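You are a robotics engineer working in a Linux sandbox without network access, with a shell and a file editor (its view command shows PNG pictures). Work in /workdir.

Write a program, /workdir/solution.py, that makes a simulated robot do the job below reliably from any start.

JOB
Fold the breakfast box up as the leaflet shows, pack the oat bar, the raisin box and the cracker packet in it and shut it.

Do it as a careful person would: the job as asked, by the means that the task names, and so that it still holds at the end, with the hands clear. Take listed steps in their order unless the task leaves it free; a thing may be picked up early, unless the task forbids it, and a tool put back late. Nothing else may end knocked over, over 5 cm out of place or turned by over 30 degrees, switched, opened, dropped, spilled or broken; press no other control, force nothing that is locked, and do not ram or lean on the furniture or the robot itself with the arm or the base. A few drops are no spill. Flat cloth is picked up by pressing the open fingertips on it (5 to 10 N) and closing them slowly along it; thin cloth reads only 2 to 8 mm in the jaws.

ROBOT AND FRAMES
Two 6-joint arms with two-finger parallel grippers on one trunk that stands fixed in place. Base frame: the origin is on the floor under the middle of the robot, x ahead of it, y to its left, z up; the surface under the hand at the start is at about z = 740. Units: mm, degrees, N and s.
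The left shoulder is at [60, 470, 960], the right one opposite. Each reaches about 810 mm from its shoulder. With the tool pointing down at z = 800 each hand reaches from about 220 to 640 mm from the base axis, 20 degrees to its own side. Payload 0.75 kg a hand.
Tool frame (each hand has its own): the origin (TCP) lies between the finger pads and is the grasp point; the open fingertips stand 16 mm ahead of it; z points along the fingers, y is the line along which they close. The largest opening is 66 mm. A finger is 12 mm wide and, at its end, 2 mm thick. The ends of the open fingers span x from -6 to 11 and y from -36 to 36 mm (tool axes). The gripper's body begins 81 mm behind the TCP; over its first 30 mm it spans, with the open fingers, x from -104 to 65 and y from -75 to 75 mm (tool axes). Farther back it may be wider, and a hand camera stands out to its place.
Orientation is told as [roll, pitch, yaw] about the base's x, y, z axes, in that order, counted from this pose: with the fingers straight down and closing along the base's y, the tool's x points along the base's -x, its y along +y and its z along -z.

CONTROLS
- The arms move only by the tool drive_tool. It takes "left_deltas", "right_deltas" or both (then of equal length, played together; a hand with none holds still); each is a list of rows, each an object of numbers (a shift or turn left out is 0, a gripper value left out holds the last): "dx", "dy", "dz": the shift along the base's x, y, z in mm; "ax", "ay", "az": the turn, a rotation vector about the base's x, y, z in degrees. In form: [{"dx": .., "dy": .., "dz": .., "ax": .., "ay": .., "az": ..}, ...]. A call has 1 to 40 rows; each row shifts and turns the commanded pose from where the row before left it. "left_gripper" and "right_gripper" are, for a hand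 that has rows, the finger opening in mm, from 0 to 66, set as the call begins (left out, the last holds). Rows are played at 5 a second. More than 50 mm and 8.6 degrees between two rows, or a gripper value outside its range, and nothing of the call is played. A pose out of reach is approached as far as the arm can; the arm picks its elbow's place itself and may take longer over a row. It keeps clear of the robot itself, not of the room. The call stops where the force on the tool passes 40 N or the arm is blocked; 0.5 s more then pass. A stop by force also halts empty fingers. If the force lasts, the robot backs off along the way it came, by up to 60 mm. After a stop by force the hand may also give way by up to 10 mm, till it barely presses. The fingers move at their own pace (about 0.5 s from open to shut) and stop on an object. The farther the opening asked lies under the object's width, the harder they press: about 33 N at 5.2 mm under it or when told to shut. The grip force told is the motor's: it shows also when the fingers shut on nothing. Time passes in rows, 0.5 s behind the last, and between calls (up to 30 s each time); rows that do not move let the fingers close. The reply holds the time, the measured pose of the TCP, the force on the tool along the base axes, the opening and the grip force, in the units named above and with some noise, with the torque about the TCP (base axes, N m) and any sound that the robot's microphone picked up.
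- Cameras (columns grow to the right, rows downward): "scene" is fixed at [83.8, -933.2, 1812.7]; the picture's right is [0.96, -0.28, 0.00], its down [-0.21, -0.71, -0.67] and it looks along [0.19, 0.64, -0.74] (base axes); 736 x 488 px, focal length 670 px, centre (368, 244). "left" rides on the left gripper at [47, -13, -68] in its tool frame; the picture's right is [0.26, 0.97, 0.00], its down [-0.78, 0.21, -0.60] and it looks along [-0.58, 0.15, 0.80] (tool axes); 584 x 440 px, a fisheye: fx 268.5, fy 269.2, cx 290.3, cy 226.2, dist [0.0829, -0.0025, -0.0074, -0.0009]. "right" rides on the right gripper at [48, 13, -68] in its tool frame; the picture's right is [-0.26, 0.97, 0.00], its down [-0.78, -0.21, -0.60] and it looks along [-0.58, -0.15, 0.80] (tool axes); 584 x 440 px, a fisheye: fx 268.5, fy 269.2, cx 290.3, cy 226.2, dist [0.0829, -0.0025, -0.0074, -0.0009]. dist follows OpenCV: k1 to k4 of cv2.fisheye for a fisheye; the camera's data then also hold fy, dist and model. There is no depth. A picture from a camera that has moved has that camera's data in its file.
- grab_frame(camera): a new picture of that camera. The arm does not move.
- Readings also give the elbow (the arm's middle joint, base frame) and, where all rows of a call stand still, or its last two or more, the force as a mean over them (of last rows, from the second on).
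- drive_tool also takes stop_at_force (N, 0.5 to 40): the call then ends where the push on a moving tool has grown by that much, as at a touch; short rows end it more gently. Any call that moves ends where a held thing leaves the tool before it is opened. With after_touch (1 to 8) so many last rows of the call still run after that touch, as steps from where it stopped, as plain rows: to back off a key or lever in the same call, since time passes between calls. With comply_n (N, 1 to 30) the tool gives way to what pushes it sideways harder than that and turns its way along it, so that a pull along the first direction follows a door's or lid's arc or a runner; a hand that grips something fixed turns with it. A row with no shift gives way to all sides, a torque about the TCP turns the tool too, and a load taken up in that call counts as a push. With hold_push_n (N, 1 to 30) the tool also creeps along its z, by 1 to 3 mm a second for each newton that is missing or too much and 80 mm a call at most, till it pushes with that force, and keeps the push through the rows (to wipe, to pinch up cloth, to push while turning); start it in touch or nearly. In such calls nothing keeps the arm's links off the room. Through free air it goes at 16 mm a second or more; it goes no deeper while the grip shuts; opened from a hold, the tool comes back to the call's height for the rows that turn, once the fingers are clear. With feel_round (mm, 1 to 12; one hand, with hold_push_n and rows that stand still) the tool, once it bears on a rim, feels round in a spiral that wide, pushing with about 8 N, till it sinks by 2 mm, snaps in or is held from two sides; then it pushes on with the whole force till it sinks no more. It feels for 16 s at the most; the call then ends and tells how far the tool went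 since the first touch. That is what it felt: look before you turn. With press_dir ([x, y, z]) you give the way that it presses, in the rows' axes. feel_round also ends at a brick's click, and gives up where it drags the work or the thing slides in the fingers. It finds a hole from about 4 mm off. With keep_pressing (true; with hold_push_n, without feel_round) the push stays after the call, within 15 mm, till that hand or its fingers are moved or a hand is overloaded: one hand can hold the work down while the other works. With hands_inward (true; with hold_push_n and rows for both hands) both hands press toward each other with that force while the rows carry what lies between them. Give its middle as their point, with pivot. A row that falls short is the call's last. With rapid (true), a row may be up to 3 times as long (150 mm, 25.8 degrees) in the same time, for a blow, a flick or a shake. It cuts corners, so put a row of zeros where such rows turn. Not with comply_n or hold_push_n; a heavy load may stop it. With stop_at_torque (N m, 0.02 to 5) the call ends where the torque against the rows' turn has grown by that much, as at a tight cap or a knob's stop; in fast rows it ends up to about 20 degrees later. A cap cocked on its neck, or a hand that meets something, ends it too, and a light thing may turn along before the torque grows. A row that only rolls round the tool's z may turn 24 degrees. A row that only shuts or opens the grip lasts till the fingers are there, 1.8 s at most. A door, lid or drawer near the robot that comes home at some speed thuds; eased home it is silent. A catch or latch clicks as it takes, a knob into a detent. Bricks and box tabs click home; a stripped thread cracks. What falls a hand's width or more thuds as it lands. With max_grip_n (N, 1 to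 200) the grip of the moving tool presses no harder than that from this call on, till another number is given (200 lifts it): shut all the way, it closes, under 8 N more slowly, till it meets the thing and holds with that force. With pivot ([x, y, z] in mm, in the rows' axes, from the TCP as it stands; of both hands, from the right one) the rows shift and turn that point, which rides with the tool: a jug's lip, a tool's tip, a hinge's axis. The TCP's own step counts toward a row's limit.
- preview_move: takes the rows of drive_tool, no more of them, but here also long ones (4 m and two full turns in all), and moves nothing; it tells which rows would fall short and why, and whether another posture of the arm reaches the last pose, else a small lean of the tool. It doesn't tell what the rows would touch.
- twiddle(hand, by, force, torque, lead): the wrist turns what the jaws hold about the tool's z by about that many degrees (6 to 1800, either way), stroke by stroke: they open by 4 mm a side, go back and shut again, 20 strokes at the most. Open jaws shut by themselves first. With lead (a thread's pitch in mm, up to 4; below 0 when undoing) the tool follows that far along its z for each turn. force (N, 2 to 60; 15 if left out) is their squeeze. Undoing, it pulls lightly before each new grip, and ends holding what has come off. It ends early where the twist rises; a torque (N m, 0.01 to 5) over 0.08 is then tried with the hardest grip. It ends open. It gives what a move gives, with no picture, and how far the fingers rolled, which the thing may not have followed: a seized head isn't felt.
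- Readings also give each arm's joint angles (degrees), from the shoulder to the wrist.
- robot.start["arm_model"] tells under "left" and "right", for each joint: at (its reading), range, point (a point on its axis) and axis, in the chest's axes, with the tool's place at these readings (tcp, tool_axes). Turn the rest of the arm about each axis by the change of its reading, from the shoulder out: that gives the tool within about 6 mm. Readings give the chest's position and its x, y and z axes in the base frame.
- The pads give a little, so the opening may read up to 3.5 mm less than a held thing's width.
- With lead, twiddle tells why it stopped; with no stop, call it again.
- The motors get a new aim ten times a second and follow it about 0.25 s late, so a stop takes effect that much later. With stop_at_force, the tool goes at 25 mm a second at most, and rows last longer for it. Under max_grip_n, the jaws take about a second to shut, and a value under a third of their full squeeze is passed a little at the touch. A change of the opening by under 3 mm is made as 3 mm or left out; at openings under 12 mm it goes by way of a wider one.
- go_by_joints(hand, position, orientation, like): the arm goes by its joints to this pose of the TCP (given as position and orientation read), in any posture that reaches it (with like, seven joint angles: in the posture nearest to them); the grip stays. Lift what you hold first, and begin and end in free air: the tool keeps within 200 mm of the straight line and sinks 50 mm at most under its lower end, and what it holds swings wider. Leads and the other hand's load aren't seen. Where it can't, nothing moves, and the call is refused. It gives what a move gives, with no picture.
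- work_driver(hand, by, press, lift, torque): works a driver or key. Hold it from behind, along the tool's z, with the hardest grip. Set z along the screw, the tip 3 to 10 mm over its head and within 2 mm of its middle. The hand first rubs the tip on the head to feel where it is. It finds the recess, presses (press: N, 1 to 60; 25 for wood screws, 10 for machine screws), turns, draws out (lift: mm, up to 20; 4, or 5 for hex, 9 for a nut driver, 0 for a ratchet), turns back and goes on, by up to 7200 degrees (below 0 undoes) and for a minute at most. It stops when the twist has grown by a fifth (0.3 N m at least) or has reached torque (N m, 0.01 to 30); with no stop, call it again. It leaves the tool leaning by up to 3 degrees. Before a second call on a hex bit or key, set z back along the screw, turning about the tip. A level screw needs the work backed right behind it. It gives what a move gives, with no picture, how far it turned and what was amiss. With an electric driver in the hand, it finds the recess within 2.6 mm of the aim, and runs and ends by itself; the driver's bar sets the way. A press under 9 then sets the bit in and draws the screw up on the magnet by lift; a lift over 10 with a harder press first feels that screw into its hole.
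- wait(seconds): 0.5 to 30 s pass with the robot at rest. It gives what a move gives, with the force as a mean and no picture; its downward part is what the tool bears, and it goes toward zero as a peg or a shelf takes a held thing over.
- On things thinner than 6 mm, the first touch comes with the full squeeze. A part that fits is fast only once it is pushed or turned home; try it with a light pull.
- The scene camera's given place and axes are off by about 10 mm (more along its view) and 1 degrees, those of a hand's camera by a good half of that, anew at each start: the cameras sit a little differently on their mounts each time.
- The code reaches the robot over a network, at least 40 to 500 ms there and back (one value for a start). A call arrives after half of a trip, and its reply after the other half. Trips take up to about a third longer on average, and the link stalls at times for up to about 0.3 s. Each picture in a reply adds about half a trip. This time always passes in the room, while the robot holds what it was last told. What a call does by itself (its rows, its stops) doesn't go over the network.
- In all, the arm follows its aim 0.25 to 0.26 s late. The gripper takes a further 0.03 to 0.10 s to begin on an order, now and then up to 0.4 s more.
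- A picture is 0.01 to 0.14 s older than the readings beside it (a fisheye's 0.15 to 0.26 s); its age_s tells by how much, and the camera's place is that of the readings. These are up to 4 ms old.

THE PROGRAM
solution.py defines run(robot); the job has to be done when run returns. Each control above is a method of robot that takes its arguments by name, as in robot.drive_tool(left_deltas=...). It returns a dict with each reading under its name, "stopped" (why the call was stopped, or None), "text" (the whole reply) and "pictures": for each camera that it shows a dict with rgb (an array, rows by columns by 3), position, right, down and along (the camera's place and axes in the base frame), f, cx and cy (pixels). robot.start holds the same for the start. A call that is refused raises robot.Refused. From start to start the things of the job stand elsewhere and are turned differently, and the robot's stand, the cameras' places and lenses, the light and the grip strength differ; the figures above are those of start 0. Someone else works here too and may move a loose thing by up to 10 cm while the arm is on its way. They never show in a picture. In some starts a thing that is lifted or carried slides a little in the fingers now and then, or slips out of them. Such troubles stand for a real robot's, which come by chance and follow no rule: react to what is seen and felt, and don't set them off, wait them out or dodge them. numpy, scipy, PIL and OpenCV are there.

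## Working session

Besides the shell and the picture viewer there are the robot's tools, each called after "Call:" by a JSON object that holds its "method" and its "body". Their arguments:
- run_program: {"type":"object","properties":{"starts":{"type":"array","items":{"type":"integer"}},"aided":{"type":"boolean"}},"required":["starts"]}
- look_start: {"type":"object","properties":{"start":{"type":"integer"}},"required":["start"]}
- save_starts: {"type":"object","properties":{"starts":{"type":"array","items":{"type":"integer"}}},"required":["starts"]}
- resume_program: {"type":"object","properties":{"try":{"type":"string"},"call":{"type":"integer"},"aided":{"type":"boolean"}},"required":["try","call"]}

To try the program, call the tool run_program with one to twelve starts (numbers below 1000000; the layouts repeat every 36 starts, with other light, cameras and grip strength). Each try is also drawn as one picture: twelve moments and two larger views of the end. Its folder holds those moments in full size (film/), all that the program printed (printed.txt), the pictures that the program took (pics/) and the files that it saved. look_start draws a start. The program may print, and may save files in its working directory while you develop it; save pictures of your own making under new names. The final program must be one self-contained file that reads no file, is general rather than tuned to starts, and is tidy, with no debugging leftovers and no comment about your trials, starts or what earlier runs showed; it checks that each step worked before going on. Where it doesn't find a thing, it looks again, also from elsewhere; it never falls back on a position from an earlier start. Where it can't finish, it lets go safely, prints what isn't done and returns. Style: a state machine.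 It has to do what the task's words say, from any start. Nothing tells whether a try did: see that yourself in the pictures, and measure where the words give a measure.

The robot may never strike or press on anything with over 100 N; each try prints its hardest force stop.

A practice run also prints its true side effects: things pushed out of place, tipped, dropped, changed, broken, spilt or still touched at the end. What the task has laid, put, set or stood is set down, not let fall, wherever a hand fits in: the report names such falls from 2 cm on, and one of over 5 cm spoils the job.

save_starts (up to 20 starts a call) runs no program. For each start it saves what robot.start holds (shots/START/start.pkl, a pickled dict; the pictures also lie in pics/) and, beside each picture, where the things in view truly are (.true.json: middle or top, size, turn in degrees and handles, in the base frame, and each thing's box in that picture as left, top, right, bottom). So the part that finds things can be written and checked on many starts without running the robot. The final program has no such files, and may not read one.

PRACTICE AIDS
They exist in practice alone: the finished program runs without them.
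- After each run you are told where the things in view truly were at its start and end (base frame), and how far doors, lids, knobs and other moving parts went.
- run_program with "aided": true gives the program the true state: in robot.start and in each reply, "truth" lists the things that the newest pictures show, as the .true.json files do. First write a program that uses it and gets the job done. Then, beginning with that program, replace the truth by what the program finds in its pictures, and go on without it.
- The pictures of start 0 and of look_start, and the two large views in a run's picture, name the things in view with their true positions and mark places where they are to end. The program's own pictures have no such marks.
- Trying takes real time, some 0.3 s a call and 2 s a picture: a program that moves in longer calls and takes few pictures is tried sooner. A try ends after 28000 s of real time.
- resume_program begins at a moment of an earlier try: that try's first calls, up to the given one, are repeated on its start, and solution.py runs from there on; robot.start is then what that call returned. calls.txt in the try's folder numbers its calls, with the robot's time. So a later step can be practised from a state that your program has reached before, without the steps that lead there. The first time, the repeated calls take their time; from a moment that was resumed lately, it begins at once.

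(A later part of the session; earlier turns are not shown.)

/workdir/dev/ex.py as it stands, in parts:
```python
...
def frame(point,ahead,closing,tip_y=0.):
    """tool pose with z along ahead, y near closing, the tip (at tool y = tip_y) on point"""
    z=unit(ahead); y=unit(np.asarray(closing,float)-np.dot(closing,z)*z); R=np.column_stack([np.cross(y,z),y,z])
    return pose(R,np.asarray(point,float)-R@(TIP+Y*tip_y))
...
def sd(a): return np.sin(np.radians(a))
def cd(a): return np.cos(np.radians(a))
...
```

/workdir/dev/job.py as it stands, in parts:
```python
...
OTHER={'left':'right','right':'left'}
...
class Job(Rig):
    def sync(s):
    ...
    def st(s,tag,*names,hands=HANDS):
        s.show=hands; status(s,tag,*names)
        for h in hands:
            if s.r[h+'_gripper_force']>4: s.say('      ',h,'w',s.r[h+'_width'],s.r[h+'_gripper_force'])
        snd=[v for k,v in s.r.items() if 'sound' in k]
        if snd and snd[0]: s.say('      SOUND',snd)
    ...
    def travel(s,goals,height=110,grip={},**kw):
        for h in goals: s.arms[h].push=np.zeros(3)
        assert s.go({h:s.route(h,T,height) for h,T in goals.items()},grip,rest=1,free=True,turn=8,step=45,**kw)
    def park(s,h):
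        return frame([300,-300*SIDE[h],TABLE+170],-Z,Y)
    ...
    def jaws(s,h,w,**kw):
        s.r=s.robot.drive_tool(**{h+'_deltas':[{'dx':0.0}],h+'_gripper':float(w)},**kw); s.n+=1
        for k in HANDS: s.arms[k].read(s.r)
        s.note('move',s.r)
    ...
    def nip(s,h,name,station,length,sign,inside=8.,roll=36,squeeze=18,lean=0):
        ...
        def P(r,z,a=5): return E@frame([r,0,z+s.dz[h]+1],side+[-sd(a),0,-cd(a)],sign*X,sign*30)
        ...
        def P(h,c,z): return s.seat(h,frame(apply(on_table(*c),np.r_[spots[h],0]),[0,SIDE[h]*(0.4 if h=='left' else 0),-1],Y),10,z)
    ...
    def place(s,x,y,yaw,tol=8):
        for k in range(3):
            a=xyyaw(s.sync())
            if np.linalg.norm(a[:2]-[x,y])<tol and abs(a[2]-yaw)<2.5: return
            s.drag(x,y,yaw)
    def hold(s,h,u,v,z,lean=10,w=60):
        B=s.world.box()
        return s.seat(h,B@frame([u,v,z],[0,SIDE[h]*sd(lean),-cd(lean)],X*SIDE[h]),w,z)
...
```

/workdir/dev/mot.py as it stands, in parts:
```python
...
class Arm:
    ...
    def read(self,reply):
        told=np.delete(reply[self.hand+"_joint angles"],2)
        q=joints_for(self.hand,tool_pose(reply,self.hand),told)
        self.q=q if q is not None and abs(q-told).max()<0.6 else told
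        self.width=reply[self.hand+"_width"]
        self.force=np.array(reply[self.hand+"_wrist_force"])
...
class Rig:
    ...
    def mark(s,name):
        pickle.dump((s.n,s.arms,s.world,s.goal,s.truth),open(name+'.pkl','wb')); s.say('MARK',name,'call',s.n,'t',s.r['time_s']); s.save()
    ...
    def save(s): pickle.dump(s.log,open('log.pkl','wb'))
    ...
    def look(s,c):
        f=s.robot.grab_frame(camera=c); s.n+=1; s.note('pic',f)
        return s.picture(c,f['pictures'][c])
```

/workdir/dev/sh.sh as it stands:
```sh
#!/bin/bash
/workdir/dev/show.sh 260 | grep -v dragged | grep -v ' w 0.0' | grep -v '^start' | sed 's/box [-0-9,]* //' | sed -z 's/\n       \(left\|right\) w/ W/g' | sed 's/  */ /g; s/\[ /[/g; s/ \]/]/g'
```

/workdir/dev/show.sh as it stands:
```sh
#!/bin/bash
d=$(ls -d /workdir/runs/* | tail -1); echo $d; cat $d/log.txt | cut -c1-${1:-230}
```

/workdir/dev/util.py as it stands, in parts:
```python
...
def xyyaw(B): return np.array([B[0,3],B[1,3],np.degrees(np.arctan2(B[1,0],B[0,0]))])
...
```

```bash
cd /workdir; dev/sh.sh
```

```text
/workdir/runs/034_start10
w38 175 front 85.3 top 2.2 inner 75.6 side+ 76.4 side- 83.2 l tip [4. 89.4 55.] err [3.9 2. 0.5] F [2 1 4]
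w38 176 front 75.5 top 4.0 inner 91.0 side+ 77.2 side- 83.2 l tip [3.4 98. 50.5] err [3.3 0.6 1.4] F [1 0 -3]
w35 177 front 79.2 top 6.1 inner 106.1 side+ 84.1 side- 84.1 l tip [3.2 95.9 44.6] err [3.1 -0.5 4.3] F [-3 4 6]
w30 178 front 89.7 top 8.3 inner 137.5 side+ 89.5 side- 89.4 l tip [1.7 94.9 28.9] err [1.6 0.8 -0.5] F [-3 4 5]
w25 179 front 90.5 top 13.0 inner 138.8 side+ 89.8 side- 89.8 l tip [-3.5 89.5 19.] err [-3.5 -3. -1.3] F [-6 4 7]
MARK low call 179 t 346.3
pinch 180 front 90.6 top 21.6 inner 136.2 side+ 90.0 side- 90.0 l tip [-3.3 90.9 18.8] err [-3.3 -1.7 -1.5] F [-2 1 10] W 19.8 20.6
MARK pinched call 180 t 347.5
push 181 front 90.7 top 32.4 inner 132.3 side+ 90.3 side- 90.3 l tip [-3.6 92.8 18.6] err [-3.7 -5.6 2.3] F [7 -12 4] W 15.8 21.1
push 182 front 90.7 top 45.9 inner 127.2 side+ 90.5 side- 90.5 l tip [-3. 95.3 17.1] err [-3.1 -3.1 3.9] F [1 -1 18] W 11.2 20.3
push 183 front 90.6 top 57.8 inner 121.5 side+ 90.7 side- 90.7 l tip [-3.1 97.2 15.9] err [-3.2 -1.3 5.6] F [-9 9 30] W 8.2 21.3
time_s: 351.6
left_position: [384.8, 60.2, 769.2]
left_orientation: [3.9, 1.5, -1.7]
left_wrist_force: [-8.1, 9.5, 29.5]
left_mean force: [-8.6, 9.83, 29.34]
left_ft_torque: [-0.08, -0.13, 0.05]
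left_width: 8.2
left_gripper_force: 21.3
left_joint angles: [52.1, 50.6, 0.0, 66.4, -1.4, 67.0, 50.9]
left_elbow: [226.1, 257.0, 1104.9]
right_position: [371.5, -120.3, 758.1]
right_orientation: [-0.8, 9.5, -95.4]
right_wrist_force: [-0.9, -2.2, 16.7]
right_mean force: [-0.19, -1.55, 17.59]
right_ft_torque: [-0.06, 0.23, 0.03]
right_width: 59.4
right_gripper_force: 0.2
right_joint angles: [45.5, 37.0, 0.0, 97.0, 10.4, 39.5, 133.2]
right_elbow: [220.0, -306.9, 1163.8]
left joints allow a turn about the tool's z of: [220.0, -120.0]
chest position: [-0.4, 0.1, 959.9]
chest axes: [[1.0, 0.0, 0.0006], [0.0, 1.0, -0.0001], [-0.0006, 0.0001, 1.0]]
open 184 front 88.0 top 36.0 inner 115.6 side+ 90.5 side- 90.5 l tip [-5.7 88.9 13.2] err [-5.7 -4.2 -3.1] F [-7 5 0]
free 185 front 51.2 top 26.1 inner 79.3 side+ 88.4 side- 87.9 l tip [-0.6 94.5 89.5] err [-0.5 -0.7 -1.8] F [2 -2 -4]
MARK front call 186 t 354.4
```

```bash
cd /workdir; for r in 028 029 030 031 032; do echo == $r; grep -E 'inner' runs/${r}_start10/log.txt | sed 's/box [-0-9,]* //' | sed 's/  */ /g; s/\[ /[/g; s/ \]/]/g' | cut -c1-170 | head -32; done
```

```text
== 028
squeeze 144 inner -0.1 l tip [-0.6 172.5 4.] err [-0.6 0.7 -0.2] F [-5 6 19]
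roll 145 inner 27.2 top 10.8 l tip [-0.1 167.9 18.5] err [0.1 4.1 -1.5] F [-6 9 19]
n1 147 top 1.0 inner 7.6 front -0.1
squeeze 152 inner 7.8 l tip [-1.3 172.2 3.7] err [-1.2 0.5 -0.4] F [-5 6 20]
roll 153 inner 38.5 top 7.0 l tip [0.2 168.9 17.9] err [0.5 5. -2.1] F [-6 12 18]
n2 155 top -0.5 inner 14.0 front -0.1
== 029
hold 160 front 0.0 top -0.5 inner 13.8 l tip [0.6 186.2 5.1] err [0.7 0.1 0.] F [-6 6 4] r tip [-2.8 -67.2 4.3] err [-2.8 -2. -0.9] F [-4 -4 21]
arc 161 front 11.2 top 14.1 inner 39.5 l tip [7.4 146.3 41.3] err [7.4 10.2 -1.5] F [-7 10 3]
arc 162 front 10.2 top 13.8 inner 42.0 l tip [14.7 128.3 7.7] err [14.8 26.5 -4.3] F [-11 25 22]
free 163 front 6.9 top 2.5 inner 19.8 l tip [0.6 149.9 73.6] err [0.6 -0.4 -1.2] F [1 -1 -6]
pinch 165 front 6.0 top 2.0 inner 17.8 l tip [-1.3 154.5 14.9] err [-1.3 -0.7 -0.4] F [-2 2 2]
lifted 166 front 6.0 top 2.0 inner 17.8 l tip [2.4 124.5 67.4] err [2.2 -1. 5.4] F [-8 10 1]
free 169 front 6.0 top 2.0 inner 17.8 l tip [0.3 147.3 56.8] err [0.3 -2.7 0.5] F [8 -10 -4]
behind 172 front 5.2 top 2.0 inner 17.8 side+ 80.8 side- 80.7 fear+ 67.6 fear- 67.3 l tip [0.5 131.5 30.7] err [0.4 -1.9 0.9] F [1 -1 4]
up 173 front 5.7 top 2.0 inner 17.8 side+ 80.8 side- 80.7 fear+ 67.6 fear- 67.2 l tip [0.1 97.5 47.5] err [0.2 0.5 -1.2] F [1 -1 -5]
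up 174 front 5.7 top 2.0 inner 17.8 side+ 80.8 side- 80.7 fear+ 67.6 fear- 67.2 l tip [-0.4 72.8 59.2] err [-0.4 -2.2 0.9] F [-6 6 2]
touch 175 front 5.7 top 2.0 inner 17.8 side+ 80.8 side- 80.7 fear+ 67.6 fear- 67.2 l tip [-1.6 82.6 49.7] err [-1.6 -4.7 0.1] F [4 -5 -2]
roll 176 front 5.7 top 2.0 inner 17.8 side+ 80.8 side- 80.7 fear+ 67.6 fear- 67.2 l tip [-1.7 80.9 45.3] err [-1.7 -3.8 2.3] F [-8 7 2]
roll 177 front 5.7 top 2.0 inner 17.8 side+ 80.8 side- 80.7 fear+ 67.6 fear- 67.2 l tip [-0.8 79.6 33.8] err [-0.9 -4.2 2.5] F [-7 11 2]
down 178 front 5.7 top 2.0 inner 17.8 side+ 80.8 side- 80.7 fear+ 67.6 fear- 67.2 l tip [-1.1 84.4 18.7] err [-1.2 -6.5 3.4] F [1 -2 3]
pinch 179 front 5.7 top 2.0 inner 17.8 side+ 80.8 side- 80.7 fear+ 67.6 fear- 67.2 l tip [-0.3 91.6 12.6] err [-0.4 -6.3 1.3] F [9 -11 -4]
push 180 front 5.7 top 2.0 inner 17.8 side+ 80.8 side- 80.7 fear+ 67.6 fear- 67.2 l tip [-3.9 96.5 3.5] err [-3.8 -1.5 -4.8] F [-1 2 11]
open 181 front 5.9 top 2.0 inner 17.8 side+ 80.8 side- 80.7 fear+ 67.5 fear- 67.2 l tip [-0.3 95.5 10.1] err [-0.2 -0.2 -3.2] F [5 -6 -3]
free 182 front 5.9 top 2.0 inner 17.8 side+ 80.8 side- 80.7 fear+ 67.5 fear- 67.2 l tip [0.2 94.8 90.3] err [0.2 -0.8 -1.] F [1 -2 -4]
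== 030
hold 160 front 0.0 top -0.5 inner 13.7 l tip [0.7 186.8 4.9] err [0.7 0.7 -0.2] F [-6 5 5] r tip [-2.9 -67.4 4.5] err [-2.8 -2.2 -0.7] F [-3 -3 19]
arc 161 front 10.8 top 13.2 inner 36.9 side+ 83.4 l tip [8.2 150.9 43.2] err [8. 0.5 4.] F [2 4 -4]
arc 162 front 9.7 top 16.9 inner 98.3 side+ 83.4 l tip [9.3 122.5 37.4] err [9.1 9.3 -0.7] F [-7 13 5]
arc 163 front -0.2 top 25.3 inner 154.6 side+ 84.0 l tip [9.4 113.7 13.5] err [9.3 12.4 0.4] F [-9 14 18]
free 164 front -0.0 top 17.2 inner 153.9 l tip [-0. 150. 73.4] err [-0. -0.3 -1.4] F [1 -1 -5]
pinch 166 front -0.0 top 16.8 inner 153.9 l tip [-0.4 155.1 14.5] err [-0.4 -0. -0.8] F [1 -1 3]
lifted 167 front -0.0 top 16.7 inner 153.9 l tip [2.1 123.4 67.1] err [1.9 -2.1 5.1] F [-8 11 0]
free 170 front -0.0 top 16.4 inner 153.9 l tip [0.3 147.2 56.2] err [0.3 -2.8 -0.1] F [8 -9 -4]
behind 173 front -0.0 top 16.4 inner 153.9 side+ 73.9 side- 73.8 fear+ 68.2 fear- 68.2 l tip [1. 131.2 30.9] err [1. -2.2 1.1] F [1 -1 2]
up 174 front -0.0 top 16.3 inner 153.9 side+ 73.8 side- 73.8 fear+ 68.2 fear- 68.2 l tip [1.4 97.1 48.4] err [1.4 0.1 -0.4] F [1 0 -5]
up 175 front -0.0 top 16.3 inner 153.9 side+ 73.8 side- 73.8 fear+ 68.2 fear- 68.2 l tip [-0.2 72.9 59.3] err [-0.2 -2. 1.] F [-6 6 3]
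touch 176 front -0.0 top 16.3 inner 153.9 side+ 73.7 side- 73.7 fear+ 68.2 fear- 68.1 l tip [-2.3 82.6 49.4] err [-2.3 -4.6 -0.2] F [4 -4 -1]
roll 177 front -0.0 top 16.3 inner 153.9 side+ 73.7 side- 73.7 fear+ 68.2 fear- 68.1 l tip [-1.8 80.7 45.1] err [-1.8 -4. 2.2] F [-8 7 2]
roll 178 front -0.0 top 16.3 inner 153.9 side+ 73.7 side- 73.7 fear+ 68.2 fear- 68.1 l tip [-2. 79.2 33.6] err [-2.1 -4.6 2.3] F [-8 10 2]
down 179 front -0.0 top 16.3 inner 153.9 side+ 73.7 side- 73.7 fear+ 68.2 fear- 68.1 l tip [-0.7 84. 18.9] err [-0.9 -6.8 3.6] F [1 -2 3]
pinch 180 front -0.0 top 16.3 inner 153.9 side+ 73.7 side- 73.7 fear+ 68.2 fear- 68.1 l tip [-1.1 91.3 12.5] err [-1.2 -6.6 1.2] F [10 -12 -5]
push 181 front -0.0 top 16.3 inner 153.9 side+ 73.7 side- 73.7 fear+ 68.2 fear- 68.1 l tip [-4.2 96.8 3.4] err [-4.1 -1.2 -4.9] F [-3 4 12]
open 182 front -0.0 top 14.5 inner 153.2 side+ 70.4 side- 70.4 fear+ 68.0 fear- 67.9 l tip [-3.8 94.5 9.1] err [-3.7 -1.1 -4.3] F [0 -3 -3]
free 183 front -0.0 top 14.3 inner 152.9 side+ 69.9 side- 69.9 fear+ 67.9 fear- 67.8 l tip [-1.4 93.1 89.2] err [-1.4 -2.4 -2.1] F [1 -1 -5]
== 031
squeeze 143 inner -0.1 l tip [-1. 174.5 3.7] err [-1. 0.2 -0.4] F [-3 4 19]
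roll 144 inner 32.4 top 9.8 l tip [-0.7 168.3 19.1] err [-0.4 2.7 -1.] F [-7 10 20]
n1 146 top 1.4 inner 10.5 front -0.1
squeeze 151 inner 10.7 l tip [-1.1 174.5 3.7] err [-1. 0.2 -0.4] F [-2 2 20]
roll 152 inner 46.7 top 7.5 l tip [-0.9 168.1 18.8] err [-0.6 3.4 -0.7] F [-7 10 20]
n2 154 top 1.1 inner 18.9 front -0.1
hold 158 front -0.0 top -0.5 inner 15.5 l tip [-0.4 186. 5.2] err [-0.4 -0.2 0.2] F [-6 5 4] r tip [-1.9 -67.9 4.1] err [-1.8 -2.7 -1.1] F [0 -1 20]
arc 159 front 9.6 top 11.3 inner 41.6 side+ 75.3 l tip [6.3 150.1 41.8] err [6.1 -0.3 2.7] F [4 2 -4]
arc 160 front 7.6 top 14.6 inner 104.2 side+ 75.3 l tip [7.1 120.9 37.5] err [7.1 7.6 -0.6] F [-7 12 4]
arc 161 front -0.0 top 10.9 inner 153.1 side+ 75.3 l tip [6.9 112.6 17.9] err [6.9 10.3 -3.2] F [-5 10 6]
free 162 front 1.2 top 3.0 inner 78.4 l tip [-1.1 151. 73.1] err [-1. 0.7 -1.7] F [1 -1 -6]
pinch 164 front 0.7 top 4.5 inner 83.5 l tip [-0.7 154.5 14.] err [-0.8 -0.6 -1.2] F [-1 1 2]
lifted 165 tilt2 front 50.9 top 2.2 inner 48.1 l tip [0. 129.5 63.] err [0.1 3.8 0.9] F [-11 14 0]
free 168 front 21.5 top 2.2 inner 71.6 l tip [0.6 148.9 57.1] err [0.6 -1.2 0.9] F [9 -9 -3]
behind 171 front 21.5 top 2.2 inner 71.6 side+ 75.4 side- 85.5 fear+ 80.7 fear- 81.6 l tip [0.6 133.4 30.5] err [0.6 -0.1 0.7] F [1 -1 3]
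up 172 front 44.3 top 2.2 inner 71.6 side+ 75.4 side- 85.2 fear+ 80.7 fear- 81.9 l tip [2.7 103.1 45.] err [2.7 6. -3.7] F [4 0 -6]
up 173 front 79.2 top 2.2 inner 71.6 side+ 75.4 side- 83.6 fear+ 86.3 fear- 87.8 l tip [4.5 80.7 57.1] err [4.4 5.7 -1.1] F [-8 10 4]
touch 174 front 67.3 top -5.0 inner 102.4 side+ 76.7 side- 83.6 fear+ 82.9 fear- 85.7 l tip [6.3 94.4 49.3] err [6.3 7.1 -0.3] F [3 5 6]
roll 175 front 72.3 top -3.0 inner 112.7 side+ 84.2 side- 84.0 fear+ 92.2 fear- 86.7 l tip [6.3 90.2 43.9] err [6.2 5.4 1.1] F [-8 12 5]
roll 176 front 80.7 top -1.4 inner 120.3 side+ 87.8 side- 87.2 fear+ 88.7 fear- 88.6 l tip [6.6 85.8 38.5] err [6.5 2. 7.2] F [-8 12 7]
down 177 front 84.8 top 1.8 inner 128.8 side+ 89.6 side- 89.6 fear+ 89.3 fear- 89.3 l tip [6.6 84.5 27.4] err [6.2 -6.1 12.2] F [3 -1 11]
pinch 178 front 85.3 top 1.8 inner 129.8 side+ 89.6 side- 89.6 fear+ 89.3 fear- 89.3 l tip [5.5 84.7 26.1] err [5. -12.7 14.9] F [11 -14 2]
push 179 front 90.5 top 12.8 inner 139.1 side+ 89.9 side- 89.9 fear+ 90.0 fear- 90.0 l tip [-4.7 90.8 3.] err [0. 0. 0.] F [3 -4 0]
open 180 tilt4 front 83.7 top 4.8 inner 125.0 side+ 89.8 side- 89.8 fear+ 89.2 fear- 89.2 l tip [-0.6 87.6 22.7] err [-0.7 -7.8 9.5] F [-2 -1 -9]
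free 181 tilt14 front 80.1 top 4.0 inner 121.1 side+ 89.7 side- 89.7 fear+ 89.0 fear- 89.0 l tip [-6.9 93. 60.2] err [0. 0. 0.] F [2 0 -1]
== 032
up 173 front 82.0 top 2.2 inner 71.6 side+ 75.4 side- 83.6 fear+ 87.1 l tip [3. 80.6 61.6] err [2.8 3.8 -1.8] F [0 2 1]
up 175 front 83.3 top 2.2 inner 71.6 side+ 75.4 side- 83.6 fear+ 87.6 l tip [2.5 79.8 61.4] err [2.4 3. -2.] F [-3 7 0]
w36 176 front 91.3 top 2.1 inner 71.6 side+ 76.2 side- 83.1 fear+ 94.4 l tip [2.8 85.4 58.1] err [2.7 -2.7 4.2] F [3 2 3]
w33 177 front 91.3 top 4.4 inner 82.1 side+ 77.5 side- 82.9 fear+ 94.4 l tip [4.3 82.9 54.4] err [4.1 -2.8 10.8] F [-9 12 9]
w25 178 front 91.5 top 6.4 inner 88.4 side+ 79.0 side- 82.8 fear+ 94.8 l tip [5. 83.6 54.1] err [4.8 -5.4 20.9] F [-10 15 18]
w15 179 front 91.3 top 5.6 inner 95.6 side+ 80.2 side- 82.8 fear+ 93.9 l tip [5.6 86.7 52.8] err [5.3 -7.3 26.5] F [-3 9 22]
w0 180 front 90.9 top 2.6 inner 106.7 side+ 81.2 side- 82.8 fear+ 91.8 l tip [6.2 88.8 50.4] err [5.8 -8.1 27.2] F [-2 7 18]
pinch 181 front 90.6 top 3.2 inner 112.1 side+ 81.8 side- 83.1 fear+ 90.5 l tip [6.7 90.4 50.2] err [6.4 -6.5 26.9] F [-4 8 22]
push 182 front 90.0 top 6.0 inner 110.4 side+ 82.2 side- 83.1 fear+ 89.8 l tip [6.4 90. 50.] err [0. 0. 0.] F [-1 1 1]
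open 183 front 85.7 top 5.7 inner 110.5 side+ 83.8 side- 83.8 fear+ 88.9 l tip [8.7 87.7 45.9] err [8.2 -4.8 22.7] F [-7 6 4]
free 184 front 51.3 top 2.7 inner 79.1 side+ 83.9 side- 83.9 fear+ 82.5 l tip [10.3 91. 109.2] err [9.8 -3.7 18.] F [1 -2 -5]
```

```bash
cd /workdir; cat >> dev/job.py <<'E'
    def break_top(s,short=1.5):
        h,o='left','right'; B=s.sync(); N=('front','top','inner'); P=s.FP
        def arc(a,r): return 101.6+r*cd(a),1.5+r*sd(a)
        s.travel({o:s.hold(o,0,-65,30),h:P(212,40,40,40,1)},grip={h:40,o:60})
        s.go({o:s.hold(o,0,-65,12),h:P(210,12,40,40,1)},rest=1,step=15,free=True)
        s.go({o:s.hold(o,0,-65,3),h:P(204,1.5,40,40,1)},push={o:-13*Z},step=6); s.st('hold',*N)
        s.go({h:[P(v,z,40,40,1) for v,z in ((196,2),(186,6),(170,12),(153,19))]},step=8,push={h:B[:3,:3]@[0,-4,1]}); s.st('wedge',*N,hands=[h])
        s.go({h:[P(*arc(a,50),l,40,1) for a,l in ((30,38),(45,32),(60,22),(78,10))]},step=10,push={h:B[:3,:3]@[0,-3,0]}); s.st('up',*N,hands=[h])
        def C(a,l): return P(*(np.array(arc(a,48.1))+short*np.array([sd(l),cd(l)])),l,0,0)
        s.go({h:C(80,10)},grip={h:12},rest=2,push={h:0*Z}); s.st('near',*N,hands=[h])
        s.jaws(h,0,max_grip_n=200); s.st('pinch',*N,hands=[h])
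        for part in (((70,8),(55,2)),((40,-8),(25,-17),(10,-25))):
            s.go({h:[C(a,l) for a,l in part]},step=10); s.st('fold',*N,hands=[h])
        s.go({h:[C(25,-15),C(38,-20)]},step=10); s.st('back',*N,hands=[h])
        s.go({h:[C(38,-20)]},grip={h:40},rest=2); s.st('open',*N,hands=[h])
        s.go({h:[P(128,85,-15,0,0),P(128,110,0,0,0)]}); s.st('free',*N,hands=[h])
E
cat > solution.py <<'E'
import sys; sys.path.insert(0,'/workdir/dev')
from job import *
def run(robot):
    s=g=Job(robot,'/workdir/runs/031_start10/nipped.pkl'); g.dz={'left':1.3,'right':1.3}
    try:
        g.go({'left':g.goal['left']})
        g.break_top()
        g.look('left'); g.mark('topped')
    except (Unreachable,AssertionError) as e: g.say('FAIL',repr(e))
    g.save()
E
```

```text
(no output)
```

Call:
{"method": "resume_program", "body": {"try": "runs/031_start10", "call": 155, "aided": true}}

```text
start 10: the program ran to its end; ended at 331 s after 14 calls; force stops 0; side effects: early box is still touched; picture: runs/035_start10/film.png
truly, at the start (base frame, mm): breakfast box middle [335.0, -22.0, 741.0], turned 175.0 degrees; oat bar middle [253.0, 392.0, 750.0], turned -6.0 degrees; breakfast box inside top [335.0, -24.0, 743.0], turned 175.0 degrees; raisin box middle [420.0, 389.0, 749.0], turned 81.0 degrees; cracker packet middle [583.0, 158.0, 750.0], turned 11.0 degrees; breakfast box right side middle [215.0, -12.0, 741.0], turned to 0.0 degrees (shut 90.0, open 0.0); breakfast box back wall middle [324.0, -148.0, 741.0], turned to -0.0 degrees (shut 90.0, open 0.0); breakfast box front wall middle [346.0, 103.0, 741.0], turned to -0.0 degrees (shut 90.0, open 0.0); breakfast box right back ear middle [204.0, -136.0, 741.0], turned to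 0.0 degrees (shut 90.0, open 0.0); breakfast box right front ear middle [226.0, 115.0, 741.0], turned to -0.0 degrees (shut 90.0, open 0.0); breakfast box wall top middle [348.0, 130.0, 741.0], turned to -0.0 degrees (shut 90.0, open 0.0); breakfast box left side middle [455.0, -33.0, 741.0], turned to 0.0 degrees (shut 90.0, open 0.0); breakfast box inner wall middle [351.0, 157.0, 741.0], turned to 0.0 degrees (shut 90.0, open 0.0); breakfast box left back ear middle [444.0, -158.0, 741.0], turned to 0.0 degrees (shut 90.0, open 0.0); breakfast box left front ear middle [466.0, 94.0, 741.0], turned to -0.0 degrees (shut 90.0, open 0.0); breakfast box lid middle [313.0, -268.0, 741.0], turned to 0.0 degrees (shut 90.0, open 0.0)
truly, at the end (base frame, mm): breakfast box middle [374.0, -50.0, 741.0], turned 178.0 degrees; oat bar middle [253.0, 392.0, 750.0], turned -6.0 degrees; breakfast box inside top [374.0, -52.0, 743.0], turned 178.0 degrees; raisin box middle [420.0, 389.0, 749.0], turned 81.0 degrees; cracker packet middle [583.0, 158.0, 750.0], turned 11.0 degrees; breakfast box back wall middle [369.0, -176.0, 741.0], turned to 0.1 degrees (shut 90.0, open 0.0); breakfast box inner wall middle [380.0, 98.0, 796.0], turned to 20.7 degrees (shut 90.0, open 0.0); breakfast box right back ear middle [298.0, -149.0, 768.0], turned to 83.4 degrees (shut 90.0, open 0.0); breakfast box left back ear middle [447.0, -154.0, 771.0], turned to 85.1 degrees (shut 90.0, open 0.0); breakfast box wall top middle [380.0, 94.0, 770.0], turned to 29.8 degrees (shut 90.0, open 0.0); breakfast box front wall middle [379.0, 72.0, 754.0], turned to 31.9 degrees (shut 90.0, open 0.0); breakfast box right side middle [275.0, -46.0, 766.0], turned to 84.1 degrees (shut 90.0, open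 0.0); breakfast box left front ear middle [453.0, 50.0, 772.0], turned to 80.9 degrees (shut 90.0, open 0.0); breakfast box right front ear middle [308.0, 55.0, 768.0], turned to 81.7 degrees (shut 90.0, open 0.0); breakfast box left side middle [477.0, -54.0, 765.0], turned to 75.4 degrees (shut 90.0, open 0.0); breakfast box lid middle [365.0, -296.0, 742.0], turned to -0.1 degrees (shut 90.0, open 0.0)
truly, parts that move: breakfast box right side turns from 90 (shut) to 0 (open) degrees: 0 at the start, 0 to 89.6 on the way, 84.1 at the end; breakfast box back wall turns from 90 (shut) to 0 (open) degrees: -0 at the start, -0.1 to 0.2 on the way, 0.1 at the end; breakfast box front wall turns from 90 (shut) to 0 (open) degrees: -0 at the start, -0.2 to 71.6 on the way, 31.9 at the end; breakfast box right back ear turns from 90 (shut) to 0 (open) degrees: 0 at the start, -37.9 to 161.4 on the way, 83.4 at the end; breakfast box right front ear turns from 90 (shut) to 0 (open) degrees: -0 at the start, -0 to 86.6 on the way, 81.7 at the end; breakfast box wall top turns from 90 (shut) to 0 (open) degrees: -0 at the start, -0.9 to 60.8 on the way, 29.8 at the end; breakfast box left side turns from 90 (shut) to 0 (open) degrees: 0 at the start, 0 to 88 on the way, 75.4 at the end; breakfast box inner wall turns from 90 (shut) to 0 (open) degrees: 0 at the start, -0.1 to 46.7 on the way, 20.7 at the end
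```

```bash
cd /workdir; dev/sh.sh
```

```text
/workdir/runs/035_start10
hold 159 front -0.0 top 1.1 inner 18.9 l tip [0.5 191. 15.4] err [0.5 2.3 -0.2] F [-6 5 8] r tip [-0.9 -67.5 4.7] err [-0.9 -2.4 -0.5] F [-2 -2 18]
wedge 160 front 11.8 top 5.5 inner 28.1 l tip [3.6 143.4 30.8] err [3.4 5.7 -2.4] F [-8 8 1]
up 161 front 70.4 top 3.6 inner 20.9 l tip [6.9 98. 56.8] err [6.8 5.8 1.6] F [-7 11 3]
near 162 front 65.9 top 2.9 inner 20.6 l tip [5.4 115.8 50.7] err [5.4 5.6 -0.9] F [8 -6 -4]
pinch 163 front 71.6 top -0.9 inner 13.0 l tip [5.5 115.7 51.1] err [5.4 5.5 -0.5] F [9 -6 0] W 2.5 20.7
fold 164 front 55.2 top 9.4 inner 25.5 l tip [3.3 129.6 45.5] err [3.2 0.4 1.8] F [-4 5 0] W 2.9 20.8
fold 165 front 12.6 top 60.8 inner 41.1 l tip [3.1 148.9 17.4] err [3.1 0.7 4.9] F [-6 8 6] W 3.4 20.8
back 166 front 35.3 top 45.3 inner 30.7 l tip [3.1 140.2 35.] err [3.1 1.4 1.2] F [-6 10 1] W 2.7 21.0
open 167 front 33.5 top 30.4 inner 20.8 l tip [2.2 139.5 35.2] err [2.2 0.6 1.4] F [1 0 1]
free 168 front 31.9 top 29.8 inner 20.7 l tip [-0.9 126.6 111.9] err [-0.9 -1.4 0.6] F [9 -10 -2]
MARK topped call 169 t 330.3
```

```bash
cd /workdir; cat >> dev/job.py <<'E'
    def ears2(s,h,kind,hv=45,z=22):
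        o=OTHER[h]; B=s.sync(); f=-SIDE[h]
        def P(k,u,v,w,z=z): return B@frame([k*(u+w/2),f*v,z+s.dz[h]],[0,-f*sd(22),-cd(22)],X*SIDE[h])
        def A(k,a,w,z=z,r=42): return P(k,96.5-r*sd(a)+(12 if a<60 else 0)*cd(a),98.2+r*cd(a)+6*sd(max(a,0)),w,z)
        s.travel({o:s.hold(o,0,-f*hv,30),h:A(-1,-65,0,75)},grip={h:0,o:60})
        s.go({o:s.hold(o,0,-f*hv,12)},rest=1,step=15,free=True)
        s.go({o:s.hold(o,0,-f*hv,3)},push={o:-12*Z},step=6); s.st('hold')
        for k,tag in ((-1,'-'),(1,'+')):
            n=kind+tag; N=(n,'side'+tag)
            s.go({h:[A(k,-65,0,75),A(k,-65,0)]},grip={h:0},rest=1,step=25,free=True); s.st('start',*N,hands=[h])
            s.go({h:[A(k,a,0) for a in np.linspace(-50,60,8)]},step=15); s.st('60',*N,hands=[h])
            s.go({h:[A(k,65,56)]+[A(k,a,56) for a in np.linspace(80,135,5)]},grip={h:56},step=15); s.st('135',*N,hands=[h])
            s.go({h:[P(k,79,60,14)]},grip={h:14},rest=3,step=15); s.st('pinch',*N,hands=[h])
            s.go({h:[P(k,66,64,44),P(k,66,72,44,75)]},grip={h:44},step=12); s.st('free',*N,hands=[h])
        s.go({o:s.hold(o,0,-f*hv,40)},push={o:0*Z})
E
cat > solution.py <<'E'
import sys; sys.path.insert(0,'/workdir/dev')
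from job import *
def run(robot):
    s=g=Job(robot,'/workdir/runs/027_start10/side2.pkl'); g.dz={'left':1.3,'right':1.3}
    try:
        g.go({'left':g.goal['left']})
        g.say('box',xyyaw(g.sync()))
        g.ears2('right','bear'); g.mark('bears')
        g.ears2('left','fear'); g.mark('fears')
        g.look('left')
    except (Unreachable,AssertionError) as e: g.say('FAIL',repr(e))
    g.save()
E
cat runs/031_start10/solution.py; head -30 runs/031_start10/log.txt | cut -c1-200
```

```text
import sys; sys.path.insert(0,'/workdir/dev')
from job import *
def run(robot):
    s=g=Job(robot,'/workdir/runs/027_start10/side2.pkl'); g.dz={'left':1.3,'right':1.3}
    try:
        g.go({'left':g.goal['left']})
        g.place(378,-45,0)
        g.ears('right','bear'); g.look('right'); g.mark('bears')
        g.ears('left','fear',poke=True); g.look('left'); g.mark('fears')
        g.travel({'right':g.park('right')})
        g.nip('left','inner',0,45.3,1,inside=11,lean=12,roll=36); g.look('left'); g.st('n1','top','inner','front',hands=[])
        g.nip('left','inner',0,45.3,1,inside=11,lean=12,roll=36); g.look('left'); g.st('n2','top','inner','front',hands=[]); g.look('scene'); g.mark('nipped')
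        g.curl(); g.mark('curled'); g.lift(); g.look('left'); g.look('scene'); g.mark('lifted'); g.rollover(); g.look('left'); g.mark('front')
    except (Unreachable,AssertionError) as e: g.say('FAIL',repr(e))
    g.save()
dragged 106 box 368,-61,-3 l tip [  5.2 134.2   6.1] err [ 0.7 -2.1 -2.8] F [ 5 -8 -3] r tip [  17.5 -216.7    4.6] err [ 3.   1.7 -1.6] F [-5 -4  2]
dragged 107 box 375,-54,-3 l tip [ 11.1 143.5   5.9] err [ 2.1 -4.  -3.1] F [ 5 -6  4] r tip [  31.9 -206.5    3.3] err [ 3.   0.2 -2.9] F [-12  -9  19]
hold 112 box 376,-52,-2 l tip [-1.2 47.7  4.1] err [-1.1  2.6 -1.1] F [-3  4 18] r tip [-147.5 -119.7   66.8] err [-1.4 -2.2 -3.1] F [ 0 -1  2]
       right w 0.0 12.7
start 113 box 376,-52,-2 bear- -37.9 r tip [-147.1 -117.5   22.7] err [-1.  -0.  -1.3] F [1 1 2]
       right w 0.0 12.6
top 114 box 376,-52,-2 bear- 161.4 side- 82.4 r tip [-76.7 -57.   25.1] err [2.2 0.5 1.1] F [ 6  5 -6]
       right w 0.0 12.7
free 116 box 376,-53,-2 bear- 83.7 side- 82.4 r tip [ -68.5 -123.9   69.9] err [-0.4 -0.5 -0.1] F [-1  0 -6]
       right w 0.0 13.1
start 117 box 376,-53,-2 bear+ -38.4 r tip [ 144.1 -118.    23.9] err [-1.8 -0.5 -0.1] F [-4 -3  3]
       right w 0.0 13.2
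top 118 box 376,-53,-2 bear+ 164.7 side+ 82.5 r tip [ 76.3 -57.7  23.2] err [-2.6 -0.2 -0.8] F [-8 -6  2]
       right w 0.0 12.6
free 120 box 376,-53,-2 bear+ 85.4 side+ 82.5 r tip [  68.  -124.5   68.2] err [-0.1 -1.  -1.8] F [ 0  1 -5]
       right w 0.0 12.9
MARK bears call 122 t 226.9
hold 125 box 376,-52,-2 l tip [-145.9  118.2   67. ] err [ 0.1  0.8 -3. ] F [ 0 -1  3] r tip [ -2.  -47.4   4.6] err [-1.9 -2.2 -0.5] F [-4 -5 20]
       left w 0.0 16.4
start 126 box 376,-52,-2 fear- (-38.1) l tip [-145.5  117.5   22.6] err [ 0.5  0.1 -1.4] F [ 1 -1  4]
       left w 0.0 16.4
top 127 box 376,-52,-2 fear- (-38.1) side- 80.2 l tip [-76.   59.1  24.2] err [2.9 1.6 0.3] F [ 7 -8 -5]
       left w 0.0 16.8
poke 129 box 376,-52,-2 fear- (-38.1) side- 89.6 l tip [-113.    82.2   24.5] err [-4.9  0.1 -1.4] F [-6  6  3]
       left w 0.0 16.2
free 130 box 376,-52,-2 fear- (-38.1) side- 88.1 l tip [-130.2   82.6   68.8] err [-2.2  0.5 -1.2] F [ 2 -2 -6]
       left w 0.0 16.3
start 131 box 376,-52,-2 fear+ -38.3 l tip [145.2 117.1  26.4] err [-0.8 -0.4  2.4] F [2 0 2]
       left w 0.0 16.5
top 132 box 376,-51,-2 fear+ 156.3 side+ 77.9 l tip [76.4 58.5 24.5] err [-2.5  0.9  0.5] F [-10   8   3]
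```

```bash
cd /workdir; cat > solution.py <<'E'
import sys; sys.path.insert(0,'/workdir/dev')
from job import *
def run(robot):
    s=g=Job(robot,'/workdir/runs/027_start10/side2.pkl'); g.dz={'left':1.3,'right':1.3}
    try:
        g.go({'left':g.goal['left']})
        g.place(378,-45,0); g.mark('placed')
        g.ears2('right','bear'); g.look('right'); g.mark('bears')
        g.look('scene')
        g.ears2('left','fear'); g.look('left'); g.mark('fears')
        g.travel({'right':g.park('right')})
        g.nip('left','inner',0,45.3,1,inside=11,lean=12,roll=36); g.look('left'); g.st('n1','top','inner','front','fear+','fear-',hands=[]); g.mark('nipped')
    except (Unreachable,AssertionError) as e: g.say('FAIL',repr(e))
    g.save()
E
```

```text
(no output)
```

Call:
{"method": "resume_program", "body": {"try": "runs/027_start10", "call": 101, "aided": true}}

```text
start 10: the program ran to its end; ended at 292 s after 55 calls; force stops 0; side effects: none; picture: runs/036_start10/film.png
truly, at the start (base frame, mm): breakfast box middle [335.0, -22.0, 741.0], turned 175.0 degrees; oat bar middle [253.0, 392.0, 750.0], turned -6.0 degrees; breakfast box inside top [335.0, -24.0, 743.0], turned 175.0 degrees; raisin box middle [420.0, 389.0, 749.0], turned 81.0 degrees; cracker packet middle [583.0, 158.0, 750.0], turned 11.0 degrees; breakfast box right side middle [215.0, -12.0, 741.0], turned to 0.0 degrees (shut 90.0, open 0.0); breakfast box back wall middle [324.0, -148.0, 741.0], turned to -0.0 degrees (shut 90.0, open 0.0); breakfast box front wall middle [346.0, 103.0, 741.0], turned to -0.0 degrees (shut 90.0, open 0.0); breakfast box right back ear middle [204.0, -136.0, 741.0], turned to 0.0 degrees (shut 90.0, open 0.0); breakfast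 box right front ear middle [226.0, 115.0, 741.0], turned to -0.0 degrees (shut 90.0, open 0.0); breakfast box wall top middle [348.0, 130.0, 741.0], turned to -0.0 degrees (shut 90.0, open 0.0); breakfast box left side middle [455.0, -33.0, 741.0], turned to 0.0 degrees (shut 90.0, open 0.0); breakfast box inner wall middle [351.0, 157.0, 741.0], turned to 0.0 degrees (shut 90.0, open 0.0); breakfast box left back ear middle [444.0, -158.0, 741.0], turned to 0.0 degrees (shut 90.0, open 0.0); breakfast box left front ear middle [466.0, 94.0, 741.0], turned to -0.0 degrees (shut 90.0, open 0.0); breakfast box lid middle [313.0, -268.0, 741.0], turned to 0.0 degrees (shut 90.0, open 0.0)
truly, at the end (base frame, mm): breakfast box middle [376.0, -54.0, 742.0], turned 178.0 degrees; oat bar middle [253.0, 392.0, 750.0], turned -6.0 degrees; breakfast box inside top [376.0, -56.0, 743.0], turned 178.0 degrees; raisin box middle [420.0, 389.0, 749.0], turned 81.0 degrees; cracker packet middle [583.0, 158.0, 750.0], turned 11.0 degrees; breakfast box inner wall middle [383.0, 126.0, 746.0], turned to 11.2 degrees (shut 90.0, open 0.0); breakfast box wall top middle [382.0, 99.0, 742.0], turned to -0.8 degrees (shut 90.0, open 0.0); breakfast box front wall middle [381.0, 72.0, 742.0], turned to -0.0 degrees (shut 90.0, open 0.0); breakfast box right front ear middle [297.0, 73.0, 766.0], turned to 27.3 degrees (shut 90.0, open 0.0); breakfast box left front ear middle [466.0, 68.0, 766.0], turned to 24.0 degrees (shut 90.0, open 0.0); breakfast box right lid wing middle [256.0, -299.0, 742.0], turned to 0.1 degrees (shut 90.0, open 0.0); breakfast box lid middle [367.0, -300.0, 741.0], turned to -0.0 degrees (shut 90.0, open 0.0); breakfast box right side middle [279.0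, -50.0, 766.0], turned to 87.8 degrees (shut 90.0, open 0.0); breakfast box left side middle [473.0, -58.0, 766.0], turned to 88.5 degrees (shut 90.0, open 0.0); breakfast box right back ear middle [287.0, -172.0, 766.0], turned to 29.1 degrees (shut 90.0, open 0.0); breakfast box lid flap middle [362.0, -416.0, 742.0], turned to 0.3 degrees (shut 90.0, open 0.0)
truly, parts that move: breakfast box right side turns from 90 (shut) to 0 (open) degrees: 0 at the start, 0 to 93.2 on the way, 87.8 at the end; breakfast box back wall turns from 90 (shut) to 0 (open) degrees: -0 at the start, -0.1 to 0.2 on the way, 0 at the end; breakfast box front wall turns from 90 (shut) to 0 (open) degrees: -0 at the start, -0.2 to 0.3 on the way, -0 at the end; breakfast box right back ear turns from 90 (shut) to 0 (open) degrees: 0 at the start, -37.9 to 61.8 on the way, 29.1 at the end; breakfast box right front ear turns from 90 (shut) to 0 (open) degrees: -0 at the start, -37.8 to 57 on the way, 27.3 at the end; breakfast box wall top turns from 90 (shut) to 0 (open) degrees: -0 at the start, -0.8 to 6 on the way, -0.8 at the end; breakfast box left side turns from 90 (shut) to 0 (open) degrees: 0 at the start, 0 to 93 on the way, 88.5 at the end; breakfast box inner wall turns from 90 (shut) to 0 (open) degrees: 0 at the start, -0.1 to 33.2 on the way, 11.2 at the end
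```

```bash
cd /workdir; dev/sh.sh
```

```text
/workdir/runs/036_start10
MARK placed call 116 t 204.7
hold 119 l tip [-1.8 47.5 4.3] err [-1.7 2.4 -0.9] F [-1 2 17] r tip [-140.1 -116.4 73.7] err [-0.4 -0.3 -2.5] F [1 0 3]
60 121 bear- 61.8 side- 91.5 r tip [-64. -125.7 20.8] err [-3.7 -1.2 -2.5] F [-7 -5 2]
135 122 bear- 29.3 side- 87.6 r tip [-96.2 -74.6 22.1] err [-1.4 -1.9 -1.2] F [-4 -5 3]
pinch 123 bear- 29.3 side- 93.2 r tip [-90.2 -60.1 21.6] err [-4.1 -0.1 -1.7] F [-3 -3 4]
free 124 bear- 29.3 side- 87.6 r tip [-89.5 -71.8 75.9] err [-1.4 0.1 -0.4] F [2 4 -6]
60 126 bear+ 53.2 side+ 92.6 r tip [68.5 -130.5 25.4] err [8.1 -6.1 2.1] F [11 4 -5]
135 127 bear+ 139.4 side+ 86.5 r tip [95.4 -76.1 22.2] err [0.6 -3.3 -1.1] F [-9 -7 2]
pinch 128 bear+ 169.0 side+ 93.0 r tip [89.2 -61. 23.4] err [3.1 -1.1 0.1] F [-7 -5 1]
free 129 bear+ 89.4 side+ 82.5 r tip [86.7 -71.8 74.9] err [-1.3 0.2 -1.4] F [7 6 -4]
MARK bears call 131 t 237.0
hold 135 l tip [-140.1 115.6 74.5] err [-0.4 -0.4 -1.7] F [0 0 3] r tip [-3.3 -46.6 4.5] err [-3.1 -1.5 -0.7] F [-4 -3 20]
60 137 fear- 57.0 side- 90.3 l tip [-65. 124.4 22.2] err [-4.7 0. -1.1] F [-5 6 2]
135 138 fear- 27.4 side- 87.9 l tip [-96.4 74.5 23.5] err [-1.5 1.8 0.2] F [-5 6 2]
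pinch 139 fear- 27.4 side- 91.4 l tip [-89.6 61.4 22.2] err [-3.4 1.3 -1.] F [-5 5 3]
free 140 fear- 27.3 side- 87.9 l tip [-88.8 71.4 77.] err [-0.8 -0.6 0.7] F [5 -7 -4]
60 142 fear+ 56.3 side+ 91.2 l tip [63.4 126.9 23.7] err [3.2 2.5 0.4] F [11 -7 -5]
135 143 fear+ 24.0 side+ 88.5 l tip [95.6 73.9 24.5] err [0.8 1.1 1.3] F [-11 9 2]
pinch 144 fear+ 24.0 side+ 90.2 l tip [91.9 66.7 24.3] err [5.9 6.7 1.1] F [-8 8 4]
free 145 fear+ 24.0 side+ 88.5 l tip [87. 70.4 74.8] err [-0.9 -1.6 -1.5] F [11 -10 -4]
MARK fears call 147 t 268.0
squeeze 153 inner -0.1 l tip [-1.1 174.6 3.7] err [-1.1 0.3 -0.4] F [-4 4 21] W 52.2 15.9
roll 154 inner 33.2 top 6.0 l tip [-0.3 169.7 18.7] err [-0. 4.1 -1.4] F [-6 12 19] W 43.4 12.1
n1 156 top -0.8 inner 11.2 front -0.0 fear+ 24.0 fear- 27.3
MARK nipped call 156 t 291.4
```

```bash
cd /workdir; python3 - <<'E'
import re
t=open('dev/job.py').read()
a=t.index("            s.go({h:[A(k,a,0) for a in np.linspace(-50,60,8)]}"); b=t.index("        s.go({o:s.hold(o,0,-f*hv,40)},push={o:0*Z})",a)
t=t[:a]+"""            s.go({h:[A(k,a,0) for a in np.linspace(-50,0,4)]},step=15); s.st('0',*N,hands=[h])
            s.go({h:[A(k,40,54)]*2+[A(k,a,54) for a in np.linspace(55,135,7)]},grip={h:54},step=15); s.st('135',*N,hands=[h])
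            s.go({h:[P(k,81,60,14)]},grip={h:14},rest=3,step=15); s.st('pinch',*N,hands=[h])
            s.go({h:[P(k,27,60,66)]*3+[P(k,36,60,66),P(k,36,70,66,75)]},grip={h:66},step=15); s.st('free',*N,hands=[h])
"""+t[b:]
t=t.replace("def A(k,a,w,z=z,r=42): return P(k,96.5-r*sd(a)+(12 if a<60 else 0)*cd(a),","def A(k,a,w,z=z,r=36): return P(k,96.5-r*sd(a)+12*max(0,cd(a))+(6 if a<-60 else 0),")
open('dev/job.py','w').write(t)
t=open('solution.py').read()
t=t.replace("027_start10/side2","036_start10/placed").replace("        g.place(378,-45,0); g.mark('placed')\n","")
open('solution.py','w').write(t)
E
```

```text
(no output)
```

Call:
{"method": "resume_program", "body": {"try": "runs/036_start10", "call": 116, "aided": true}}

```text
start 10: the program ran to its end; ended at 293 s after 41 calls; force stops 0; side effects: none; picture: runs/037_start10/film.png
truly, at the start (base frame, mm): breakfast box middle [335.0, -22.0, 741.0], turned 175.0 degrees; oat bar middle [253.0, 392.0, 750.0], turned -6.0 degrees; breakfast box inside top [335.0, -24.0, 743.0], turned 175.0 degrees; raisin box middle [420.0, 389.0, 749.0], turned 81.0 degrees; cracker packet middle [583.0, 158.0, 750.0], turned 11.0 degrees; breakfast box right side middle [215.0, -12.0, 741.0], turned to 0.0 degrees (shut 90.0, open 0.0); breakfast box back wall middle [324.0, -148.0, 741.0], turned to -0.0 degrees (shut 90.0, open 0.0); breakfast box front wall middle [346.0, 103.0, 741.0], turned to -0.0 degrees (shut 90.0, open 0.0); breakfast box right back ear middle [204.0, -136.0, 741.0], turned to 0.0 degrees (shut 90.0, open 0.0); breakfast box right front ear middle [226.0, 115.0, 741.0], turned to -0.0 degrees (shut 90.0, open 0.0); breakfast box wall top middle [348.0, 130.0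, 741.0], turned to -0.0 degrees (shut 90.0, open 0.0); breakfast box left side middle [455.0, -33.0, 741.0], turned to 0.0 degrees (shut 90.0, open 0.0); breakfast box inner wall middle [351.0, 157.0, 741.0], turned to 0.0 degrees (shut 90.0, open 0.0); breakfast box left back ear middle [444.0, -158.0, 741.0], turned to 0.0 degrees (shut 90.0, open 0.0); breakfast box left front ear middle [466.0, 94.0, 741.0], turned to -0.0 degrees (shut 90.0, open 0.0); breakfast box lid middle [313.0, -268.0, 741.0], turned to 0.0 degrees (shut 90.0, open 0.0)
truly, at the end (base frame, mm): breakfast box middle [376.0, -51.0, 742.0], turned 178.0 degrees; oat bar middle [253.0, 392.0, 750.0], turned -6.0 degrees; breakfast box inside top [376.0, -53.0, 743.0], turned 178.0 degrees; raisin box middle [420.0, 389.0, 749.0], turned 81.0 degrees; cracker packet middle [583.0, 158.0, 750.0], turned 11.0 degrees; breakfast box inner wall middle [381.0, 129.0, 745.0], turned to 8.9 degrees (shut 90.0, open 0.0); breakfast box wall top middle [380.0, 102.0, 742.0], turned to 0.2 degrees (shut 90.0, open 0.0); breakfast box front wall middle [379.0, 75.0, 742.0], turned to -0.0 degrees (shut 90.0, open 0.0); breakfast box right front ear middle [310.0, 51.0, 767.0], turned to 86.0 degrees (shut 90.0, open 0.0); breakfast box left front ear middle [447.0, 47.0, 766.0], turned to 87.1 degrees (shut 90.0, open 0.0); breakfast box right lid wing middle [259.0, -297.0, 742.0], turned to 0.1 degrees (shut 90.0, open 0.0); breakfast box right side middle [279.0, -48.0, 766.0], turned to 87.9 degrees (shut 90.0, open 0.0); breakfast box left side middle [473.0, -53.0, 766.0], turned to 88.6 degrees (shut 90.0, open 0.0); breakfast box lid middle [370.0, -297.0, 741.0], turned to 0.0 degrees (shut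 90.0, open 0.0); breakfast box right back ear middle [303.0, -148.0, 766.0], turned to 88.6 degrees (shut 90.0, open 0.0); breakfast box lid flap middle [367.0, -413.0, 742.0], turned to 0.3 degrees (shut 90.0, open 0.0)
truly, parts that move: breakfast box right side turns from 90 (shut) to 0 (open) degrees: 0 at the start, 0 to 91.3 on the way, 87.9 at the end; breakfast box back wall turns from 90 (shut) to 0 (open) degrees: -0 at the start, -0.1 to 0.1 on the way, -0 at the end; breakfast box front wall turns from 90 (shut) to 0 (open) degrees: -0 at the start, -0.2 to 0.2 on the way, -0 at the end; breakfast box right back ear turns from 90 (shut) to 0 (open) degrees: 0 at the start, -37.9 to 169.1 on the way, 88.6 at the end; breakfast box right front ear turns from 90 (shut) to 0 (open) degrees: -0 at the start, -37.8 to 163.8 on the way, 86 at the end; breakfast box wall top turns from 90 (shut) to 0 (open) degrees: -0 at the start, -0 to 13 on the way, 0.2 at the end; breakfast box left side turns from 90 (shut) to 0 (open) degrees: 0 at the start, 0 to 91.1 on the way, 88.6 at the end; breakfast box inner wall turns from 90 (shut) to 0 (open) degrees: 0 at the start, -0.2 to 29.3 on the way, 8.9 at the end
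```

```bash
cd /workdir; dev/sh.sh
```

```text
/workdir/runs/037_start10
hold 120 l tip [-1.4 47.8 4.] err [-1.3 2.7 -1.2] F [-3 5 19] r tip [-141.1 -114.6 74.3] err [-0.9 -1.1 -1.9] F [1 1 3]
0 122 bear- 1.8 side- 86.5 r tip [-111.9 -135. 22.1] err [-3.4 -0.8 -1.2] F [-5 -4 2]
135 123 bear- 135.7 side- 86.0 r tip [-97.5 -78.7 21.5] err [0.5 -1.7 -1.8] F [-2 -4 4]
pinch 124 bear- 169.1 side- 91.3 r tip [-91.6 -59.8 21.3] err [-3.5 0.3 -2.] F [-2 -2 3]
free 125 bear- 88.7 side- 87.7 r tip [-69.2 -68.3 76.8] err [-0.2 1.6 0.5] F [5 7 -4]
0 127 bear+ -0.4 side+ 87.0 r tip [111.4 -134.5 23.6] err [2.7 -0.3 0.3] F [10 5 -4]
135 128 bear+ 138.5 side+ 86.7 r tip [98.3 -80.2 22.8] err [0.2 -3.1 -0.5] F [-9 -7 2]
pinch 129 bear+ 166.5 side+ 91.1 r tip [90.7 -62. 23.2] err [2.5 -1.9 -0.1] F [-3 -4 2]
free 130 bear+ 88.7 side+ 88.3 r tip [68.5 -68.2 76.4] err [-0.6 1.8 0.1] F [8 6 -4]
MARK bears call 132 t 238.3
hold 136 l tip [-140. 112.9 74.3] err [0.2 -0.5 -2.] F [1 -1 3] r tip [-3.4 -46.9 4.5] err [-3.3 -1.8 -0.7] F [-4 -5 20]
0 138 fear- -0.7 side- 86.4 l tip [-111.1 133.7 22.8] err [-2.5 -0.5 -0.5] F [-5 5 4]
135 139 fear- 129.3 side- 84.7 l tip [-95.4 80.1 23.1] err [2.6 3.1 -0.2] F [-4 7 2]
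pinch 140 fear- 163.8 side- 91.1 l tip [-89.6 63.7 21.4] err [-1.5 3.5 -1.8] F [-5 7 3]
free 141 fear- 86.3 side- 88.1 l tip [-70.4 69.9 77.1] err [-1.4 -0.1 0.8] F [4 -6 -4]
0 143 fear+ 5.1 side+ 82.4 l tip [112.3 135.4 24.7] err [3.7 1.2 1.4] F [13 -8 -4]
135 144 fear+ 129.7 side+ 85.8 l tip [99.6 80.3 23.6] err [1.5 3.3 0.4] F [-11 10 2]
pinch 145 fear+ 164.7 side+ 86.7 l tip [94.9 67.3 22.9] err [6.7 7.2 -0.3] F [-7 9 2]
free 146 fear+ 87.2 side+ 88.7 l tip [68.4 68.5 76.2] err [-0.6 -1.5 -0.1] F [11 -9 -4]
MARK fears call 148 t 268.9
squeeze 154 inner -0.2 l tip [-0.7 174.9 3.7] err [-0.6 0.6 -0.4] F [-5 5 19] W 51.1 15.4
roll 155 inner 29.3 top 13.0 l tip [-0.7 168. 19.1] err [-0.4 2.9 -0.7] F [-7 9 20] W 49.2 14.9
n1 157 top 0.2 inner 8.9 front -0.0 fear+ 87.1 fear- 86.0
MARK nipped call 157 t 292.3
```

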